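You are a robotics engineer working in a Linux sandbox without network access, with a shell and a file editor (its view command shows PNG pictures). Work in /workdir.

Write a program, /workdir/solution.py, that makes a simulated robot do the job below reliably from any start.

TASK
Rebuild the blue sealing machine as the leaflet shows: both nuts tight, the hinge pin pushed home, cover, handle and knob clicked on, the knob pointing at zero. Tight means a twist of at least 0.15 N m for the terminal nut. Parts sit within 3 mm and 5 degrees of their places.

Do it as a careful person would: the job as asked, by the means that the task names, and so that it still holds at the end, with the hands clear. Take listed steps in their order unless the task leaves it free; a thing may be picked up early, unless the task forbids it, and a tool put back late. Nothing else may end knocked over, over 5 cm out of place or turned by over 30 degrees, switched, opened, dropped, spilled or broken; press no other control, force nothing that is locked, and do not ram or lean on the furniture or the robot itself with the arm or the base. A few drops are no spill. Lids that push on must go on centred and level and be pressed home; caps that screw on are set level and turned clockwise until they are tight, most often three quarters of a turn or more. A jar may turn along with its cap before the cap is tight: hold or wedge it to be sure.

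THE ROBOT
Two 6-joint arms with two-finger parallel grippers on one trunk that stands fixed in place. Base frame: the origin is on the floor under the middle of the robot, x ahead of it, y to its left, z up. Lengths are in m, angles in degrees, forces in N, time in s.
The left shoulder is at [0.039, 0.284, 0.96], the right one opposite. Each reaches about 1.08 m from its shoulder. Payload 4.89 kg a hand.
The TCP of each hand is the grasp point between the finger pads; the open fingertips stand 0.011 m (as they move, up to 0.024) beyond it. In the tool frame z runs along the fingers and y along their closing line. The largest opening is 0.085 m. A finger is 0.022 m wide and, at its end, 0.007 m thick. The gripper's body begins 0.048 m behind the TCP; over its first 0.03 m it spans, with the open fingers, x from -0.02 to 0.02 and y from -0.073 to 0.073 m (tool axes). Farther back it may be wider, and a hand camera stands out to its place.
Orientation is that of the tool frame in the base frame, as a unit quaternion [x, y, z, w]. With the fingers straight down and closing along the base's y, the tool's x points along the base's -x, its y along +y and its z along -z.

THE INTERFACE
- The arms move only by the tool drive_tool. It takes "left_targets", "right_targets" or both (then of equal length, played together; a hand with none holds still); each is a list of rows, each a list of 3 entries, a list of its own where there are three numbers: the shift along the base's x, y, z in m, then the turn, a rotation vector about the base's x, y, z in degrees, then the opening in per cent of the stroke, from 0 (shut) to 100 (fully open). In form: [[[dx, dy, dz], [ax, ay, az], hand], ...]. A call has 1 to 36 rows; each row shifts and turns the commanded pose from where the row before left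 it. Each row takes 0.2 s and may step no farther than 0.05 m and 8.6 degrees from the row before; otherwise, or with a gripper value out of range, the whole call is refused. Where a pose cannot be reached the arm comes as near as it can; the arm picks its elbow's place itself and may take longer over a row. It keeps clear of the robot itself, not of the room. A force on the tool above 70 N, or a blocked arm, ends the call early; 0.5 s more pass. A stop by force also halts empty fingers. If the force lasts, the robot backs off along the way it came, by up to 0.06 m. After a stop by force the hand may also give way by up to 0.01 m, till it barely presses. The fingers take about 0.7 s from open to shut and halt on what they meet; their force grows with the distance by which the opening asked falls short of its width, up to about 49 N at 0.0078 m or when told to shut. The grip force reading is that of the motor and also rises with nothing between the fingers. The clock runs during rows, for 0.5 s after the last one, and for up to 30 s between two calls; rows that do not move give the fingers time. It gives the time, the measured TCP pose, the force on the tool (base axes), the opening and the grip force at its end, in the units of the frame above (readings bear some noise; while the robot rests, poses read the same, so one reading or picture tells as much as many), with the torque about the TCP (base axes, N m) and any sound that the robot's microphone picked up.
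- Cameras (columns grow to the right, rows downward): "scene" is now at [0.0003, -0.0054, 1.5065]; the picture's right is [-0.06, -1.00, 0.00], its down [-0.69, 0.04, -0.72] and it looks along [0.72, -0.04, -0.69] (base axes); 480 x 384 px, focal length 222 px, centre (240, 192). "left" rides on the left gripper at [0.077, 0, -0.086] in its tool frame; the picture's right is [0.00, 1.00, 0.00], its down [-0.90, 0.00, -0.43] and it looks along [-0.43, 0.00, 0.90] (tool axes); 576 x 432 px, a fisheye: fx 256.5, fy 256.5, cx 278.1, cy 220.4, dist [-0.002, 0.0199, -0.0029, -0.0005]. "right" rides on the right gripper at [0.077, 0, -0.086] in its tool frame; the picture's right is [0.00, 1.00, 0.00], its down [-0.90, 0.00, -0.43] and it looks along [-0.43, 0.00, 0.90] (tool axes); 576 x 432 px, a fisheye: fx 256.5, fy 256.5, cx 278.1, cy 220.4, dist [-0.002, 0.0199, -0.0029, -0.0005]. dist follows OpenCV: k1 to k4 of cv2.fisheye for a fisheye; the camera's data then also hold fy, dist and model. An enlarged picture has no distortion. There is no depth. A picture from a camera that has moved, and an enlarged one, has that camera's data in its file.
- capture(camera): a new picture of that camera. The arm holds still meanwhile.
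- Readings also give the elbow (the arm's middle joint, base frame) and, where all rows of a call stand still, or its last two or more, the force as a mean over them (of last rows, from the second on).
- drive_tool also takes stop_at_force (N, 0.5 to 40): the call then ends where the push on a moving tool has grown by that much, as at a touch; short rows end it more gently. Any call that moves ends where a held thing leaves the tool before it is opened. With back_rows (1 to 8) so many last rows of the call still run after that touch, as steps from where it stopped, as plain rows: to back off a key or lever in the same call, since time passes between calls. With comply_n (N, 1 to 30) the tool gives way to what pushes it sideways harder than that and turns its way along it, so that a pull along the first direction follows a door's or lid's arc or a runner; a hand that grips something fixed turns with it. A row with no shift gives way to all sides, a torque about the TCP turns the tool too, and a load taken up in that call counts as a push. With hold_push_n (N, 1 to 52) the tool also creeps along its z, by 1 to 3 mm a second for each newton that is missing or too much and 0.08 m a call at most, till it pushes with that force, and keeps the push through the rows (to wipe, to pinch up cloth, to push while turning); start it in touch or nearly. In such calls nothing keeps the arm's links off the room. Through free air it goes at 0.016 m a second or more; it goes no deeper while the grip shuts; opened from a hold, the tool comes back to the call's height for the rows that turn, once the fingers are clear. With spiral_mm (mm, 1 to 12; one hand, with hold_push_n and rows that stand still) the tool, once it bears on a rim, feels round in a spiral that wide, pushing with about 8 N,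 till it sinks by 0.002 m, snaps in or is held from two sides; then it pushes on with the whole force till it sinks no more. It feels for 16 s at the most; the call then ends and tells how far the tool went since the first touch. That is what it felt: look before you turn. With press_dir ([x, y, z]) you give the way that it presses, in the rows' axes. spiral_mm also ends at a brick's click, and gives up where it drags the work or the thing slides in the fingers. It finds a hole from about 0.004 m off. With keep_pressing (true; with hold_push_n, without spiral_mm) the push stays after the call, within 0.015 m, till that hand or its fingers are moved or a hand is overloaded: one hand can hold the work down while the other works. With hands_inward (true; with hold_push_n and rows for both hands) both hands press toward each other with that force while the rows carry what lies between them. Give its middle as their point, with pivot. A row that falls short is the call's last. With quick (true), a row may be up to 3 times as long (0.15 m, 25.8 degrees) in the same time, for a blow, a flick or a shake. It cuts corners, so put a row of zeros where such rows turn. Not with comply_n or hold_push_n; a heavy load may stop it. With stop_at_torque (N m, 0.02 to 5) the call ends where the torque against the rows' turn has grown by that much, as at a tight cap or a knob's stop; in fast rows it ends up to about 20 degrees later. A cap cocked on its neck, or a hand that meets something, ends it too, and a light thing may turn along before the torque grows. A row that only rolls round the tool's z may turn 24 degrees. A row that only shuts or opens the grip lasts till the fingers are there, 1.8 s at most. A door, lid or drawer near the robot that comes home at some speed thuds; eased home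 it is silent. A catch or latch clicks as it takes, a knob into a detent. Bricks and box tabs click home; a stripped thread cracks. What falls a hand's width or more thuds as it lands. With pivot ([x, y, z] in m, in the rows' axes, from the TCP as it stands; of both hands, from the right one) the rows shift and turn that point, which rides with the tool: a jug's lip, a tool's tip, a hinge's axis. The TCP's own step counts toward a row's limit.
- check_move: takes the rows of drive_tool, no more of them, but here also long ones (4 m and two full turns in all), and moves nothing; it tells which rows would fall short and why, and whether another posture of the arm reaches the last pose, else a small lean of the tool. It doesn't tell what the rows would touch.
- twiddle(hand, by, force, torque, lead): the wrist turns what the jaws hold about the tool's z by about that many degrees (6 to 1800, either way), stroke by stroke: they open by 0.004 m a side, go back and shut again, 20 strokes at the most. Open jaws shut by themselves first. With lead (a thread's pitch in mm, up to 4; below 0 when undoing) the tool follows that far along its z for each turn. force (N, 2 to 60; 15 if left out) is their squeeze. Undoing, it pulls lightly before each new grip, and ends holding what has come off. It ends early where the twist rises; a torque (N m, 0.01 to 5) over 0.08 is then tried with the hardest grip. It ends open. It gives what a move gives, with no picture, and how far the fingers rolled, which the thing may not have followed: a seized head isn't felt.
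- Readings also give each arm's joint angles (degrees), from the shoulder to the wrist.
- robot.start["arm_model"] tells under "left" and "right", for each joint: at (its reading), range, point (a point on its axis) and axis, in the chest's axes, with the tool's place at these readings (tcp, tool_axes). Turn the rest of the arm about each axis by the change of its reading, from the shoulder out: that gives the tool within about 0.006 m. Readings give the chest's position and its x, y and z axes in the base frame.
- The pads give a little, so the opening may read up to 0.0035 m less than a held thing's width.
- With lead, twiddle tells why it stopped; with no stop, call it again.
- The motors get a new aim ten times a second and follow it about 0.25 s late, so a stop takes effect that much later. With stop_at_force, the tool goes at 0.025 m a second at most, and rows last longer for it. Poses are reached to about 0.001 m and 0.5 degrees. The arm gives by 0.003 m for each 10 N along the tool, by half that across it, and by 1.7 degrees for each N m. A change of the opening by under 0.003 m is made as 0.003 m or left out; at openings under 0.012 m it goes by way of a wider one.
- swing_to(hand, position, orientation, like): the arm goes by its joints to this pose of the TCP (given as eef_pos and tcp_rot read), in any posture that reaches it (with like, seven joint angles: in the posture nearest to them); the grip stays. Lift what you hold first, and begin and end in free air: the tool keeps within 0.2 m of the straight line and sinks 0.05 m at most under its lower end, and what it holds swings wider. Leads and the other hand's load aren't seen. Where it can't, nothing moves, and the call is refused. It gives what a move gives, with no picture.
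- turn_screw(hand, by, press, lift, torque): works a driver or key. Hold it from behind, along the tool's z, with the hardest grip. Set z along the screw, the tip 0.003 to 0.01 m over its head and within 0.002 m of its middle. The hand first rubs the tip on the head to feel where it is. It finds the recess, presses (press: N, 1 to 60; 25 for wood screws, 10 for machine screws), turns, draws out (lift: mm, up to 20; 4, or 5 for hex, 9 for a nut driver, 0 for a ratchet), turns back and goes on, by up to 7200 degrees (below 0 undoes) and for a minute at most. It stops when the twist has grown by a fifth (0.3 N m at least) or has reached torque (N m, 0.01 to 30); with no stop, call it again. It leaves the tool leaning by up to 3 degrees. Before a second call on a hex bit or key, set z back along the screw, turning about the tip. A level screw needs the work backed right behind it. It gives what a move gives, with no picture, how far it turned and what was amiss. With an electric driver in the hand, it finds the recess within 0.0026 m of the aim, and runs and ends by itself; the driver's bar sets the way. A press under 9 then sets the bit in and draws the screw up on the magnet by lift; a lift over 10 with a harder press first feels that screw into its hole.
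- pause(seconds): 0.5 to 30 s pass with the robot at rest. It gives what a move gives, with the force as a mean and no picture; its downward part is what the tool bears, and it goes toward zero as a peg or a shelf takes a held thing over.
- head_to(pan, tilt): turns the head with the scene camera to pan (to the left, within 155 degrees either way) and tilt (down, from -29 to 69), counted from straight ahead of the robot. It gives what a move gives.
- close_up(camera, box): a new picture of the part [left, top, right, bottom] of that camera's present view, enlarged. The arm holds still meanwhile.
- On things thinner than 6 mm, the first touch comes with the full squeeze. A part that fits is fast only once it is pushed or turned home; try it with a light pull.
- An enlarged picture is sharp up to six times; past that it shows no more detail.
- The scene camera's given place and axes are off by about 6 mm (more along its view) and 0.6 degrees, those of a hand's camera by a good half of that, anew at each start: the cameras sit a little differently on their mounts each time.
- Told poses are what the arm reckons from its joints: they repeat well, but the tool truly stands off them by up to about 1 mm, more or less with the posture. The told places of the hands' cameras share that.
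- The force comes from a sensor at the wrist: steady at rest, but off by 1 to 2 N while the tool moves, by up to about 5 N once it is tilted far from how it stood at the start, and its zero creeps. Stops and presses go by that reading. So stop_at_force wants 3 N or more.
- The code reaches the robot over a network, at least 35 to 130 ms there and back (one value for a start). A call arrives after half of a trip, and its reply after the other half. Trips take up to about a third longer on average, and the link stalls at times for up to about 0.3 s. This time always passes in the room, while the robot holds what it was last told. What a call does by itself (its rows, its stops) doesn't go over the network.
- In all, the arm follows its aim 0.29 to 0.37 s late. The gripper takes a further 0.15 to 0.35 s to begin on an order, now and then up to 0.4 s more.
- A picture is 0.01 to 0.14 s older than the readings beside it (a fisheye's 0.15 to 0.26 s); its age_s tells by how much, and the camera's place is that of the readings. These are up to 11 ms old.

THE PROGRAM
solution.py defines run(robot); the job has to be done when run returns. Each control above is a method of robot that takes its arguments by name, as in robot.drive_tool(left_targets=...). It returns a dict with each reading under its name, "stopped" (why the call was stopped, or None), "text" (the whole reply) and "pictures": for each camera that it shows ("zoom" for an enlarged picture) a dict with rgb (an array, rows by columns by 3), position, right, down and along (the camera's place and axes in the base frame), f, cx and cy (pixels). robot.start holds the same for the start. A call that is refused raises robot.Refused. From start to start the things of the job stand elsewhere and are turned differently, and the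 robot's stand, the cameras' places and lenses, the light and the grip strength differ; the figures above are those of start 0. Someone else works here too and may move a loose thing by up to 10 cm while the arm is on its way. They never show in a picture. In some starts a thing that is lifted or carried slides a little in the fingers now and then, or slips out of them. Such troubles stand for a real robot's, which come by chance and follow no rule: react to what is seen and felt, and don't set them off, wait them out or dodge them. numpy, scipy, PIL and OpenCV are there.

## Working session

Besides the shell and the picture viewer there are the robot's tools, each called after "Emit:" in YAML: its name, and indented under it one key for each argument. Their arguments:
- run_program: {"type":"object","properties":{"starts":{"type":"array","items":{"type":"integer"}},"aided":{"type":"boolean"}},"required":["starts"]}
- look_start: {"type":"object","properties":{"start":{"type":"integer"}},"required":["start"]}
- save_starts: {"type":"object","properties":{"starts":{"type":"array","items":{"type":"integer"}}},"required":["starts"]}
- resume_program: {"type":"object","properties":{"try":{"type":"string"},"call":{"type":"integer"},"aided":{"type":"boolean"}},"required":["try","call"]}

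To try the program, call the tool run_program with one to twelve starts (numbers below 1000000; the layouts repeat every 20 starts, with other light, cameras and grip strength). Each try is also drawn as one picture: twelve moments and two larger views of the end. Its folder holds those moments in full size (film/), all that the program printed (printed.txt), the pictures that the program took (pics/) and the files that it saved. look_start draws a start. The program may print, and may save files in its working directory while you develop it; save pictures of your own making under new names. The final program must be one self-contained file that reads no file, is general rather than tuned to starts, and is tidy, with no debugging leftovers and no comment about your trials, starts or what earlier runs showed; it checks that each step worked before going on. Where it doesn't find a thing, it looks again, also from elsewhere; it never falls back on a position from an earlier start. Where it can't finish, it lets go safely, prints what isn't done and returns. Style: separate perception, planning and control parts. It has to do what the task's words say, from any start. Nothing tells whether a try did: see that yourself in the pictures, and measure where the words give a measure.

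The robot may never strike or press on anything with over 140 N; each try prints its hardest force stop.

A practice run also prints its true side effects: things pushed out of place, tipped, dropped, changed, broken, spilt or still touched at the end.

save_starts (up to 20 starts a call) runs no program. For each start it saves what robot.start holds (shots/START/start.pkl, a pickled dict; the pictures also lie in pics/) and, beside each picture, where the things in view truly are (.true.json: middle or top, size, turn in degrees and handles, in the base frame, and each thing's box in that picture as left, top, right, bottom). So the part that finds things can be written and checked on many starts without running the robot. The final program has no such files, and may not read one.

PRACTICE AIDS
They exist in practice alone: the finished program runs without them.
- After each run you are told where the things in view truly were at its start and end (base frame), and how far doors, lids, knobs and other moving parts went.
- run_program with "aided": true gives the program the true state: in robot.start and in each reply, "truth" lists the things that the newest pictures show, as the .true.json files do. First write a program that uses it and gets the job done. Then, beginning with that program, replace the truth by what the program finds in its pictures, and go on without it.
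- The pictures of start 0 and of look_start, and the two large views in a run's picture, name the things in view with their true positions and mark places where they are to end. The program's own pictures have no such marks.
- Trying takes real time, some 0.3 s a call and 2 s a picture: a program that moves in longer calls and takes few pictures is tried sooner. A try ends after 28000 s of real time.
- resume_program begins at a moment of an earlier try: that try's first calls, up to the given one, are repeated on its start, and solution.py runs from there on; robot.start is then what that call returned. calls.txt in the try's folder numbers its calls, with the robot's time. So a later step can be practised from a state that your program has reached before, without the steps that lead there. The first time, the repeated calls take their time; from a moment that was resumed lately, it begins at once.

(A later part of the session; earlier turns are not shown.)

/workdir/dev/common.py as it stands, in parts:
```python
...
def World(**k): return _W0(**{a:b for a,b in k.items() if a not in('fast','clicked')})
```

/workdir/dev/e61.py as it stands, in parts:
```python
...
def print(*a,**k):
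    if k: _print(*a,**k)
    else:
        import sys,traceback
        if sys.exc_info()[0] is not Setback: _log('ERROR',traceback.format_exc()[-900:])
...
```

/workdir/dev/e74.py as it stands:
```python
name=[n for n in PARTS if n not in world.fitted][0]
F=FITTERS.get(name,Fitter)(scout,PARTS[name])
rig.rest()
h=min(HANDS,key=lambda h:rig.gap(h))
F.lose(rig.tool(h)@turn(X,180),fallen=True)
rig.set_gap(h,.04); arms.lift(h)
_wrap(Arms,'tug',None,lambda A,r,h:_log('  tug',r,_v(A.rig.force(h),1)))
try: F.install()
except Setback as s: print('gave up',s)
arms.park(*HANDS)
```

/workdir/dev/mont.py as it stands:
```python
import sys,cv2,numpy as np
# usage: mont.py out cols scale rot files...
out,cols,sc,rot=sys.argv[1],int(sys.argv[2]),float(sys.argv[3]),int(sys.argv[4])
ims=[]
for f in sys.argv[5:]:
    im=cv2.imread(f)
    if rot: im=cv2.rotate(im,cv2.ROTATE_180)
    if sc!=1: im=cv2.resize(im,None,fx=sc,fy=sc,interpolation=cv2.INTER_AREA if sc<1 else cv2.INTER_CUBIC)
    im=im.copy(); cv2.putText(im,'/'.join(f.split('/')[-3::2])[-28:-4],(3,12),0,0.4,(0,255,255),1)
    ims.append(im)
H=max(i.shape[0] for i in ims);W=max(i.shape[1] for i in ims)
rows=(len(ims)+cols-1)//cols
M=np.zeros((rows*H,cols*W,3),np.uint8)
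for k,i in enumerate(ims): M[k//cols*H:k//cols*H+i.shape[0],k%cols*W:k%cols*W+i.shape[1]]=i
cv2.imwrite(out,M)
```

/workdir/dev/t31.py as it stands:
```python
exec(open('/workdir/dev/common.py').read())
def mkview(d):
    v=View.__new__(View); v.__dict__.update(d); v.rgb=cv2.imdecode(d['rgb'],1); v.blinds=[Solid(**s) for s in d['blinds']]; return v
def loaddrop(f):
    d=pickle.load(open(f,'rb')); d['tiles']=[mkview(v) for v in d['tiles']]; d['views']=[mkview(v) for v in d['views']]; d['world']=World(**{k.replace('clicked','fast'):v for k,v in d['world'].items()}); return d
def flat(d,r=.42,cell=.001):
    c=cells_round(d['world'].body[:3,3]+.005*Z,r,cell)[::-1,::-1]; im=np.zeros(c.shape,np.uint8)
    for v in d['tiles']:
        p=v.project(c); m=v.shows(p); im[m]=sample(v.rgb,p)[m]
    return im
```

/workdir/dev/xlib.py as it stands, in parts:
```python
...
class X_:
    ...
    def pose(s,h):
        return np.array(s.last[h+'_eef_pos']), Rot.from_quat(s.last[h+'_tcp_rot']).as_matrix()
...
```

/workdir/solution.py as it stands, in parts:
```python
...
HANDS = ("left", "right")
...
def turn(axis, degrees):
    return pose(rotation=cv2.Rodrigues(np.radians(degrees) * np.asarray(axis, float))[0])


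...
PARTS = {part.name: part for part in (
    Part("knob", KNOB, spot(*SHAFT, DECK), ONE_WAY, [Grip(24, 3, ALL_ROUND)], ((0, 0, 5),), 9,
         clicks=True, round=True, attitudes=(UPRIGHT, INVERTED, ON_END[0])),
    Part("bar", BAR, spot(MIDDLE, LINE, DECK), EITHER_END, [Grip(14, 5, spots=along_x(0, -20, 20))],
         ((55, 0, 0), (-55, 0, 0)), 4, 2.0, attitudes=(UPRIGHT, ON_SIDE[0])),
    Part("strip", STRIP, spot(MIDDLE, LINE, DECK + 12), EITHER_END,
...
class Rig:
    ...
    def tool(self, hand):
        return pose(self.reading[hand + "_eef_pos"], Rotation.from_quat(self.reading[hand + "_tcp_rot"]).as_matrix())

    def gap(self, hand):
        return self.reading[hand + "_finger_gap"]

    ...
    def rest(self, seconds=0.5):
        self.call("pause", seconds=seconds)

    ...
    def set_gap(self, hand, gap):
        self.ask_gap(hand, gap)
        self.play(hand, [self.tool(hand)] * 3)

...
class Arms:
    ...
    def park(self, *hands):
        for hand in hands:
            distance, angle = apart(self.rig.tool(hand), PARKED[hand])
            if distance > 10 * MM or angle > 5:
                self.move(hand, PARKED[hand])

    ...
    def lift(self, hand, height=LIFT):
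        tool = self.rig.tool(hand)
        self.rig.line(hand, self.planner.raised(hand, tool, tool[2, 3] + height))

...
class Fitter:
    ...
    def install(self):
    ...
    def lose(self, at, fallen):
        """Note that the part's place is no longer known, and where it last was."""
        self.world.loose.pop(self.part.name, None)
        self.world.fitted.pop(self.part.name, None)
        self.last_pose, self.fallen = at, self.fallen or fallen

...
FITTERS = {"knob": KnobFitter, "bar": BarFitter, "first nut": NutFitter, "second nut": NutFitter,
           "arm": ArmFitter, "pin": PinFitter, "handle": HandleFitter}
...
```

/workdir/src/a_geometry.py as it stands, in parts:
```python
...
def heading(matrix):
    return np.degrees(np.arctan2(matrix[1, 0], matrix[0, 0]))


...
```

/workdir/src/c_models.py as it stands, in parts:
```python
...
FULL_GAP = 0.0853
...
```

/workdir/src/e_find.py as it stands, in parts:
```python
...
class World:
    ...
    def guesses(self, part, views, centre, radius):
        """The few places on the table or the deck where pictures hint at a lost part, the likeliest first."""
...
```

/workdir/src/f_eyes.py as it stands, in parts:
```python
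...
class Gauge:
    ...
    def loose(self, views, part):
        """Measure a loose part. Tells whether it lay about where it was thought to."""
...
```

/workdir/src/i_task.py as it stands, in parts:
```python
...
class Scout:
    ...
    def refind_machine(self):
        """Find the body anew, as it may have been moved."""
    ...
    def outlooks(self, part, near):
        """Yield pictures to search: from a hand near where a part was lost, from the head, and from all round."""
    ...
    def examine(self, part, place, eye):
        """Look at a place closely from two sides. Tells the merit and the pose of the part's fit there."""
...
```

Emit:
run_program:
  starts: [112,113,114,115,116,117,118,119,120,121,122,123]

```text
start 112: the program ran to its end; ended at 989 s after 621 calls; force stops 0; side effects: none; picture: runs/054_start112/film.png
truly, at the start (base frame, m): sealing machine body middle [0.778, -0.141, 0.781], turned 88.0 degrees; insulating bar middle [0.619, -0.01, 0.736], turned 90.0 degrees; heating strip middle [0.674, -0.083, 0.748], turned -89.0 degrees; pressing arm middle [0.662, -0.351, 0.751], turned -88.0 degrees; hinge pin middle [0.838, -0.353, 0.755], turned -89.0 degrees; terminal nut middle [0.803, 0.066, 0.736], turned -92.0 degrees; terminal nut middle [0.8, 0.14, 0.736], turned 78.0 degrees; strip cover middle [0.701, 0.088, 0.738], turned 167.0 degrees; arm handle middle [0.767, 0.208, 0.737], turned 118.0 degrees; timer knob middle [0.858, -0.415, 0.738], turned 4.0 degrees; pin rest middle [0.838, -0.353, 0.743], turned -89.0 degrees; year block middle [0.731, -0.566, 0.753], turned -88.0 degrees; day block middle [0.786, -0.565, 0.753], turned -88.0 degrees; month block middle [0.733, -0.621, 0.753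], turned -88.0 degrees; month block middle [0.788, -0.62, 0.753], turned -88.0 degrees; strip rest middle [0.674, -0.083, 0.738], turned -89.0 degrees
truly, at the end (base frame, m): sealing machine body middle [0.773, -0.139, 0.781], turned 90.0 degrees; pressing arm middle [0.756, -0.14, 0.816], turned 90.0 degrees; terminal nut middle [0.756, -0.249, 0.802], turned -23.0 degrees; strip cover middle [0.756, -0.166, 0.787], turned 90.0 degrees; arm handle middle [0.756, -0.226, 0.838], turned -90.0 degrees; timer knob middle [0.803, -0.169, 0.787], turned 91.0 degrees

start 113: the program ran to its end; ended at 1235 s after 800 calls; force stops 0; side effects: none; picture: runs/054_start113/film.png
truly, at the start (base frame, m): sealing machine body middle [0.872, -0.082, 0.781], turned -92.0 degrees; insulating bar middle [0.72, 0.21, 0.736], turned -82.0 degrees; heating strip middle [0.749, -0.05, 0.748], turned -91.0 degrees; pressing arm middle [0.745, -0.29, 0.751], turned 84.0 degrees; hinge pin middle [0.92, -0.258, 0.755], turned -86.0 degrees; terminal nut middle [0.91, 0.174, 0.736], turned -39.0 degrees; terminal nut middle [0.708, 0.078, 0.736], turned 121.0 degrees; strip cover middle [0.843, 0.233, 0.738], turned -88.0 degrees; arm handle middle [1.016, 0.239, 0.737], turned -121.0 degrees; timer knob middle [0.98, -0.374, 0.738], turned 35.0 degrees; year block middle [0.839, -0.514, 0.753], turned -85.0 degrees; pin rest middle [0.92, -0.259, 0.743], turned -86.0 degrees; day block middle [0.893, -0.509, 0.753], turned -85.0 degrees; month block middle [0.844, -0.569, 0.753], turned -85.0 degrees; month block middle [0.898, -0.564, 0.753], turned -85.0 degrees; type board middle [0.871, -0.567, 0.734], turned -85.0 degrees
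truly, at the end (base frame, m): sealing machine body middle [0.866, -0.083, 0.781], turned -90.0 degrees; insulating bar middle [0.882, -0.057, 0.785], turned -90.0 degrees; heating strip middle [0.882, -0.057, 0.793], turned 90.0 degrees; pressing arm middle [0.882, -0.083, 0.816], turned -90.0 degrees; hinge pin middle [0.875, -0.193, 0.822], turned -91.0 degrees; terminal nut middle [0.881, -0.139, 0.802], turned -79.0 degrees; terminal nut middle [0.882, 0.027, 0.802], turned -126.0 degrees; strip cover middle [0.882, -0.056, 0.787], turned 90.0 degrees; arm handle middle [0.883, 0.003, 0.838], turned -90.0 degrees; timer knob middle [0.835, -0.053, 0.787], turned -90.0 degrees

start 114: the program ran to its end; ended at 932 s after 593 calls; force stops 0; side effects: none; picture: runs/054_start114/film.png
truly, at the start (base frame, m): sealing machine body middle [0.676, -0.016, 0.781], turned -39.0 degrees; insulating bar middle [0.406, -0.048, 0.736], turned -34.0 degrees; heating strip middle [0.514, -0.041, 0.748], turned -23.0 degrees; pressing arm middle [0.734, -0.239, 0.751], turned -65.0 degrees; hinge pin middle [0.813, -0.135, 0.755], turned -40.0 degrees; terminal nut middle [0.442, 0.181, 0.736], turned 2.0 degrees; terminal nut middle [0.567, 0.205, 0.736], turned -140.0 degrees; strip cover middle [0.347, 0.067, 0.738], turned -105.0 degrees; arm handle middle [0.528, 0.26, 0.737], turned 99.0 degrees; timer knob middle [0.877, -0.322, 0.738], turned 126.0 degrees; pin rest middle [0.814, -0.135, 0.743], turned -40.0 degrees; strip rest middle [0.514, -0.041, 0.738], turned -23.0 degrees; leaflet middle [0.812, 0.106, 0.863], turned -38.0 degrees
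truly, at the end (base frame, m): sealing machine body middle [0.677, -0.015, 0.781], turned -39.0 degrees; heating strip middle [0.666, 0.015, 0.793], turned -39.0 degrees; pressing arm middle [0.686, -0.001, 0.816], turned -39.0 degrees; hinge pin middle [0.768, -0.076, 0.822], turned -39.0 degrees; terminal nut middle [0.601, 0.067, 0.802], turned -55.0 degrees; strip cover middle [0.666, 0.015, 0.787], turned 141.0 degrees; arm handle middle [0.618, 0.052, 0.838], turned -39.0 degrees; timer knob middle [0.634, -0.02, 0.787], turned -39.0 degrees

start 115: the program ran to its end; ended at 1002 s after 599 calls; force stops 0; side effects: none; picture: runs/054_start115/film.png
truly, at the start (base frame, m): sealing machine body middle [0.847, -0.008, 0.781], turned -94.0 degrees; insulating bar middle [0.698, 0.201, 0.736], turned 95.0 degrees; heating strip middle [0.722, 0.033, 0.748], turned -113.0 degrees; pressing arm middle [0.71, -0.213, 0.751], turned 72.0 degrees; hinge pin middle [0.819, -0.189, 0.755], turned -86.0 degrees; terminal nut middle [0.965, 0.246, 0.736], turned -66.0 degrees; terminal nut middle [0.788, 0.207, 0.736], turned 164.0 degrees; strip cover middle [0.84, 0.26, 0.738], turned -89.0 degrees; arm handle middle [0.894, 0.237, 0.737], turned 85.0 degrees; timer knob middle [0.899, -0.289, 0.738], turned -106.0 degrees; pin rest middle [0.819, -0.189, 0.743], turned -86.0 degrees; strip rest middle [0.722, 0.033, 0.738], turned -113.0 degrees; year block middle [0.731, -0.452, 0.753], turned -94.0 degrees; day block middle [0.786, -0.455, 0.753], turned -94.0 degrees; month block middle [0.728, -0.506, 0.753], turned -94.0 degrees; leaflet middle [1.02, -0.019, 0.863], turned -94.0 degrees
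truly, at the end (base frame, m): sealing machine body middle [0.847, -0.008, 0.781], turned -93.0 degrees; heating strip middle [0.864, 0.018, 0.793], turned -93.0 degrees; pressing arm middle [0.863, -0.008, 0.816], turned -93.0 degrees; hinge pin middle [0.85, -0.118, 0.822], turned -94.0 degrees; terminal nut middle [0.869, 0.101, 0.802], turned -117.0 degrees; strip cover middle [0.864, 0.018, 0.787], turned 87.0 degrees; arm handle middle [0.868, 0.078, 0.838], turned 87.0 degrees; timer knob middle [0.817, 0.024, 0.787], turned -93.0 degrees

start 116: the program ran to its end; ended at 1248 s after 733 calls; force stops 0; side effects: none; picture: runs/054_start116/film.png
truly, at the start (base frame, m): sealing machine body middle [0.86, 0.032, 0.781], turned -91.0 degrees; insulating bar middle [0.744, 0.228, 0.736], turned -178.0 degrees; heating strip middle [0.722, 0.044, 0.748], turned -94.0 degrees; pressing arm middle [0.743, -0.206, 0.751], turned -98.0 degrees; hinge pin middle [0.836, -0.221, 0.755], turned -111.0 degrees; terminal nut middle [0.898, 0.361, 0.736], turned 93.0 degrees; terminal nut middle [0.892, 0.258, 0.736], turned 123.0 degrees; strip cover middle [0.78, 0.319, 0.738], turned -69.0 degrees; arm handle middle [1.009, 0.336, 0.737], turned -148.0 degrees; timer knob middle [1.005, -0.229, 0.738], turned -136.0 degrees; strip rest middle [0.722, 0.044, 0.738], turned -94.0 degrees; pin rest middle [0.836, -0.222, 0.743], turned -111.0 degrees
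truly, at the end (base frame, m): sealing machine body middle [0.859, 0.031, 0.781], turned -91.0 degrees; insulating bar middle [0.876, 0.058, 0.785], turned 89.0 degrees; heating strip middle [0.875, 0.057, 0.793], turned -91.0 degrees; pressing arm middle [0.875, 0.032, 0.816], turned -91.0 degrees; hinge pin middle [0.867, -0.079, 0.822], turned -91.0 degrees; terminal nut middle [0.874, -0.025, 0.802], turned -47.0 degrees; terminal nut middle [0.877, 0.141, 0.802], turned 40.0 degrees; strip cover middle [0.875, 0.058, 0.787], turned 89.0 degrees; arm handle middle [0.877, 0.118, 0.838], turned -91.0 degrees; timer knob middle [0.828, 0.062, 0.787], turned -90.0 degrees
second nut: the left arm was stopped (stopped in row 10 (left hand): the held thing left the tool; the commanded pose is now the measured one)

start 117: the program ran to its end; ended at 1007 s after 642 calls; force stops 0; side effects: none; picture: runs/054_start117/film.png
truly, at the start (base frame, m): sealing machine body middle [0.847, 0.076, 0.781], turned -82.0 degrees; insulating bar middle [0.685, 0.047, 0.736], turned 92.0 degrees; heating strip middle [0.724, 0.112, 0.748], turned -87.0 degrees; pressing arm middle [0.855, -0.206, 0.751], turned -2.0 degrees; hinge pin middle [0.83, -0.126, 0.755], turned -106.0 degrees; terminal nut middle [1.01, 0.376, 0.736], turned -78.0 degrees; terminal nut middle [0.841, 0.29, 0.736], turned 120.0 degrees; strip cover middle [0.708, 0.339, 0.738], turned 95.0 degrees; arm handle middle [0.819, 0.38, 0.737], turned -12.0 degrees; timer knob middle [0.922, -0.287, 0.738], turned -104.0 degrees; pin rest middle [0.83, -0.126, 0.743], turned -106.0 degrees; strip rest middle [0.724, 0.112, 0.738], turned -87.0 degrees
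truly, at the end (base frame, m): sealing machine body middle [0.846, 0.072, 0.781], turned -83.0 degrees; heating strip middle [0.858, 0.101, 0.793], turned 97.0 degrees; pressing arm middle [0.861, 0.075, 0.816], turned -83.0 degrees; hinge pin middle [0.868, -0.036, 0.822], turned -83.0 degrees; terminal nut middle [0.848, 0.183, 0.802], turned -166.0 degrees; strip cover middle [0.858, 0.101, 0.787], turned -83.0 degrees; arm handle middle [0.851, 0.16, 0.838], turned -83.0 degrees; timer knob middle [0.811, 0.098, 0.787], turned -83.0 degrees

start 118: the program ran to its end; ended at 1011 s after 634 calls; force stops 0; side effects: none; picture: runs/054_start118/film.png
truly, at the start (base frame, m): sealing machine body middle [0.785, -0.031, 0.781], turned -84.0 degrees; insulating bar middle [0.616, 0.261, 0.736], turned -90.0 degrees; heating strip middle [0.643, 0.021, 0.748], turned -97.0 degrees; pressing arm middle [0.67, -0.223, 0.751], turned -78.0 degrees; hinge pin middle [0.778, -0.244, 0.755], turned -62.0 degrees; terminal nut middle [0.761, 0.283, 0.736], turned -7.0 degrees; terminal nut middle [0.768, 0.172, 0.736], turned 79.0 degrees; strip cover middle [0.685, 0.193, 0.738], turned -86.0 degrees; arm handle middle [0.834, 0.28, 0.737], turned -157.0 degrees; timer knob middle [0.778, -0.321, 0.738], turned -50.0 degrees; strip rest middle [0.643, 0.021, 0.738], turned -97.0 degrees; leaflet middle [0.967, 0.026, 0.863], turned -86.0 degrees; pin rest middle [0.778, -0.244, 0.743], turned -62.0 degrees; year block middle [0.739, -0.467, 0.753], turned -87.0 degrees; day block middle [0.794, -0.465, 0.753], turned -87.0 degrees
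truly, at the end (base frame, m): sealing machine body middle [0.784, -0.031, 0.781], turned -83.0 degrees; heating strip middle [0.797, -0.003, 0.793], turned 97.0 degrees; pressing arm middle [0.801, -0.029, 0.816], turned -83.0 degrees; hinge pin middle [0.808, -0.14, 0.822], turned -83.0 degrees; terminal nut middle [0.787, 0.08, 0.802], turned -98.0 degrees; strip cover middle [0.797, -0.003, 0.787], turned 97.0 degrees; arm handle middle [0.791, 0.057, 0.838], turned 98.0 degrees; timer knob middle [0.75, -0.005, 0.787], turned -83.0 degrees

start 119: the program ran to its end; ended at 1145 s after 686 calls; force stops 0; side effects: none; picture: runs/054_start119/film.png
truly, at the start (base frame, m): sealing machine body middle [0.849, -0.072, 0.781], turned -99.0 degrees; insulating bar middle [0.691, 0.187, 0.736], turned -96.0 degrees; heating strip middle [0.728, -0.017, 0.748], turned -83.0 degrees; pressing arm middle [0.704, -0.254, 0.751], turned -113.0 degrees; hinge pin middle [0.828, -0.25, 0.755], turned -97.0 degrees; terminal nut middle [0.75, 0.136, 0.736], turned -144.0 degrees; terminal nut middle [0.905, 0.092, 0.736], turned -162.0 degrees; strip cover middle [0.763, 0.23, 0.738], turned 92.0 degrees; arm handle middle [0.885, 0.201, 0.737], turned -91.0 degrees; timer knob middle [0.859, -0.351, 0.738], turned 11.0 degrees; year block middle [0.727, -0.52, 0.753], turned -96.0 degrees; pin rest middle [0.828, -0.251, 0.743], turned -97.0 degrees; strip rest middle [0.728, -0.017, 0.738], turned -83.0 degrees; day block middle [0.782, -0.526, 0.753], turned -96.0 degrees; month block middle [0.722, -0.575, 0.753], turned -96.0 degrees; month block middle [0.777, -0.581, 0.753], turned -96.0 degrees
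truly, at the end (base frame, m): sealing machine body middle [0.848, -0.073, 0.781], turned -97.0 degrees; heating strip middle [0.867, -0.048, 0.793], turned -97.0 degrees; pressing arm middle [0.864, -0.074, 0.816], turned -97.0 degrees; hinge pin middle [0.844, -0.184, 0.822], turned -97.0 degrees; terminal nut middle [0.877, 0.034, 0.802], turned 160.0 degrees; strip cover middle [0.867, -0.048, 0.787], turned 83.0 degrees; arm handle middle [0.875, 0.011, 0.838], turned -97.0 degrees; timer knob middle [0.82, -0.039, 0.787], turned -97.0 degrees
arm: the right arm was stopped (stopped in row 6 (right hand): the held thing left the tool; the commanded pose is now the measured one)

start 120: the program ran to its end; ended at 952 s after 617 calls; force stops 0; side effects: none; picture: runs/054_start120/film.png
truly, at the start (base frame, m): sealing machine body middle [0.792, -0.039, 0.781], turned -85.0 degrees; insulating bar middle [0.679, 0.139, 0.736], turned -93.0 degrees; heating strip middle [0.66, -0.048, 0.748], turned -93.0 degrees; pressing arm middle [0.7, -0.304, 0.751], turned -88.0 degrees; hinge pin middle [0.777, -0.258, 0.755], turned -110.0 degrees; terminal nut middle [0.802, 0.303, 0.736], turned -9.0 degrees; terminal nut middle [0.795, 0.145, 0.736], turned 72.0 degrees; strip cover middle [0.715, 0.279, 0.738], turned -115.0 degrees; arm handle middle [0.886, 0.225, 0.737], turned 77.0 degrees; timer knob middle [0.914, -0.321, 0.738], turned -123.0 degrees; pin rest middle [0.777, -0.259, 0.743], turned -110.0 degrees; strip rest middle [0.66, -0.048, 0.738], turned -93.0 degrees; year block middle [0.735, -0.487, 0.753], turned -89.0 degrees; day block middle [0.79, -0.487, 0.753], turned -89.0 degrees; month block middle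 [0.736, -0.542, 0.753], turned -89.0 degrees; month block middle [0.791, -0.542, 0.753], turned -89.0 degrees
truly, at the end (base frame, m): sealing machine body middle [0.791, -0.04, 0.781], turned -85.0 degrees; heating strip middle [0.804, -0.013, 0.793], turned -85.0 degrees; pressing arm middle [0.807, -0.037, 0.816], turned -85.0 degrees; terminal nut middle [0.797, 0.071, 0.802], turned -74.0 degrees; strip cover middle [0.804, -0.012, 0.787], turned 95.0 degrees; arm handle middle [0.799, 0.048, 0.838], turned -85.0 degrees; timer knob middle [0.757, -0.013, 0.787], turned -84.0 degrees

start 121: the program ran to its end; ended at 953 s after 616 calls; force stops 0; side effects: none; picture: runs/054_start121/film.png
truly, at the start (base frame, m): sealing machine body middle [0.793, -0.069, 0.781], turned -94.0 degrees; insulating bar middle [0.614, 0.182, 0.736], turned -96.0 degrees; heating strip middle [0.676, 0.0, 0.748], turned -94.0 degrees; pressing arm middle [0.681, -0.349, 0.751], turned 115.0 degrees; hinge pin middle [0.819, -0.278, 0.755], turned -93.0 degrees; terminal nut middle [0.786, 0.238, 0.736], turned -85.0 degrees; terminal nut middle [0.832, 0.133, 0.736], turned 68.0 degrees; strip cover middle [0.675, 0.167, 0.738], turned -70.0 degrees; arm handle middle [0.983, 0.229, 0.737], turned 174.0 degrees; timer knob middle [0.824, -0.339, 0.738], turned 103.0 degrees; strip rest middle [0.676, 0.0, 0.738], turned -94.0 degrees; pin rest middle [0.819, -0.278, 0.743], turned -93.0 degrees
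truly, at the end (base frame, m): sealing machine body middle [0.793, -0.069, 0.781], turned -93.0 degrees; insulating bar middle [0.811, -0.044, 0.785], turned -93.0 degrees; heating strip middle [0.81, -0.044, 0.793], turned 87.0 degrees; pressing arm middle [0.81, -0.069, 0.816], turned -93.0 degrees; hinge pin middle [0.797, -0.18, 0.822], turned -94.0 degrees; terminal nut middle [0.806, -0.126, 0.802], turned -142.0 degrees; terminal nut middle [0.815, 0.04, 0.802], turned -7.0 degrees; strip cover middle [0.811, -0.043, 0.787], turned 87.0 degrees; arm handle middle [0.815, 0.017, 0.838], turned 87.0 degrees; timer knob middle [0.764, -0.038, 0.787], turned -93.0 degrees

start 122: the program ran to its end; ended at 1331 s after 762 calls; force stops 0; side effects: none; picture: runs/054_start122/film.png
truly, at the start (base frame, m): sealing machine body middle [0.795, -0.117, 0.781], turned -91.0 degrees; insulating bar middle [0.655, 0.092, 0.736], turned -116.0 degrees; heating strip middle [0.688, -0.095, 0.748], turned -97.0 degrees; pressing arm middle [0.655, -0.339, 0.751], turned -101.0 degrees; hinge pin middle [0.8, -0.345, 0.755], turned -110.0 degrees; terminal nut middle [0.898, 0.16, 0.736], turned 100.0 degrees; terminal nut middle [0.837, 0.083, 0.736], turned -177.0 degrees; strip cover middle [0.748, 0.147, 0.738], turned 98.0 degrees; arm handle middle [0.969, 0.226, 0.737], turned -146.0 degrees; timer knob middle [0.79, -0.442, 0.738], turned -148.0 degrees; pin rest middle [0.799, -0.346, 0.743], turned -110.0 degrees; strip rest middle [0.688, -0.095, 0.738], turned -97.0 degrees; year block middle [0.706, -0.553, 0.753], turned -90.0 degrees; day block middle [0.761, -0.553, 0.753], turned -90.0 degrees; month block middle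 [0.706, -0.608, 0.753], turned -90.0 degrees; month block middle [0.761, -0.608, 0.753], turned -90.0 degrees
truly, at the end (base frame, m): sealing machine body middle [0.794, -0.114, 0.781], turned -90.0 degrees; insulating bar middle [0.81, -0.087, 0.785], turned 90.0 degrees; heating strip middle [0.81, -0.087, 0.793], turned 89.0 degrees; pressing arm middle [0.81, -0.113, 0.816], turned -90.0 degrees; hinge pin middle [0.82, -0.258, 0.736], turned -97.0 degrees; terminal nut middle [0.809, -0.17, 0.802], turned 37.0 degrees; terminal nut middle [0.81, -0.004, 0.802], turned 69.0 degrees; strip cover middle [0.81, -0.087, 0.787], turned 90.0 degrees; arm handle middle [0.969, 0.226, 0.737], turned -146.0 degrees; timer knob middle [0.763, -0.084, 0.787], turned -91.0 degrees
pin: the right arm was stopped (stopped in row 10 (right hand): the held thing left the tool; the commanded pose is now the measured one)
pin: it is nowhere in sight
pin: it is nowhere in sight
Gave up, because the pin could not be fitted. Not done: pin, handle.

start 123: the program ran to its end; ended at 1027 s after 642 calls; force stops 0; side effects: none; picture: runs/054_start123/film.png
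truly, at the start (base frame, m): sealing machine body middle [0.795, -0.077, 0.781], turned -88.0 degrees; insulating bar middle [0.643, 0.21, 0.736], turned -113.0 degrees; heating strip middle [0.673, -0.081, 0.748], turned -101.0 degrees; pressing arm middle [0.689, -0.315, 0.751], turned -90.0 degrees; hinge pin middle [0.786, -0.264, 0.755], turned -78.0 degrees; terminal nut middle [0.79, 0.264, 0.736], turned -177.0 degrees; terminal nut middle [0.657, 0.104, 0.736], turned -166.0 degrees; strip cover middle [0.748, 0.255, 0.738], turned -86.0 degrees; arm handle middle [0.859, 0.258, 0.737], turned -52.0 degrees; timer knob middle [0.795, -0.363, 0.738], turned 150.0 degrees; strip rest middle [0.673, -0.081, 0.738], turned -101.0 degrees; pin rest middle [0.786, -0.265, 0.743], turned -78.0 degrees
truly, at the end (base frame, m): sealing machine body middle [0.795, -0.077, 0.781], turned -87.0 degrees; insulating bar middle [0.81, -0.049, 0.785], turned 93.0 degrees; heating strip middle [0.81, -0.05, 0.793], turned 93.0 degrees; pressing arm middle [0.812, -0.075, 0.816], turned -88.0 degrees; hinge pin middle [0.811, -0.186, 0.822], turned -88.0 degrees; terminal nut middle [0.806, 0.034, 0.802], turned 84.0 degrees; strip cover middle [0.81, -0.049, 0.787], turned 93.0 degrees; arm handle middle [0.809, 0.011, 0.838], turned -87.0 degrees; timer knob middle [0.763, -0.048, 0.787], turned -86.0 degrees
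```

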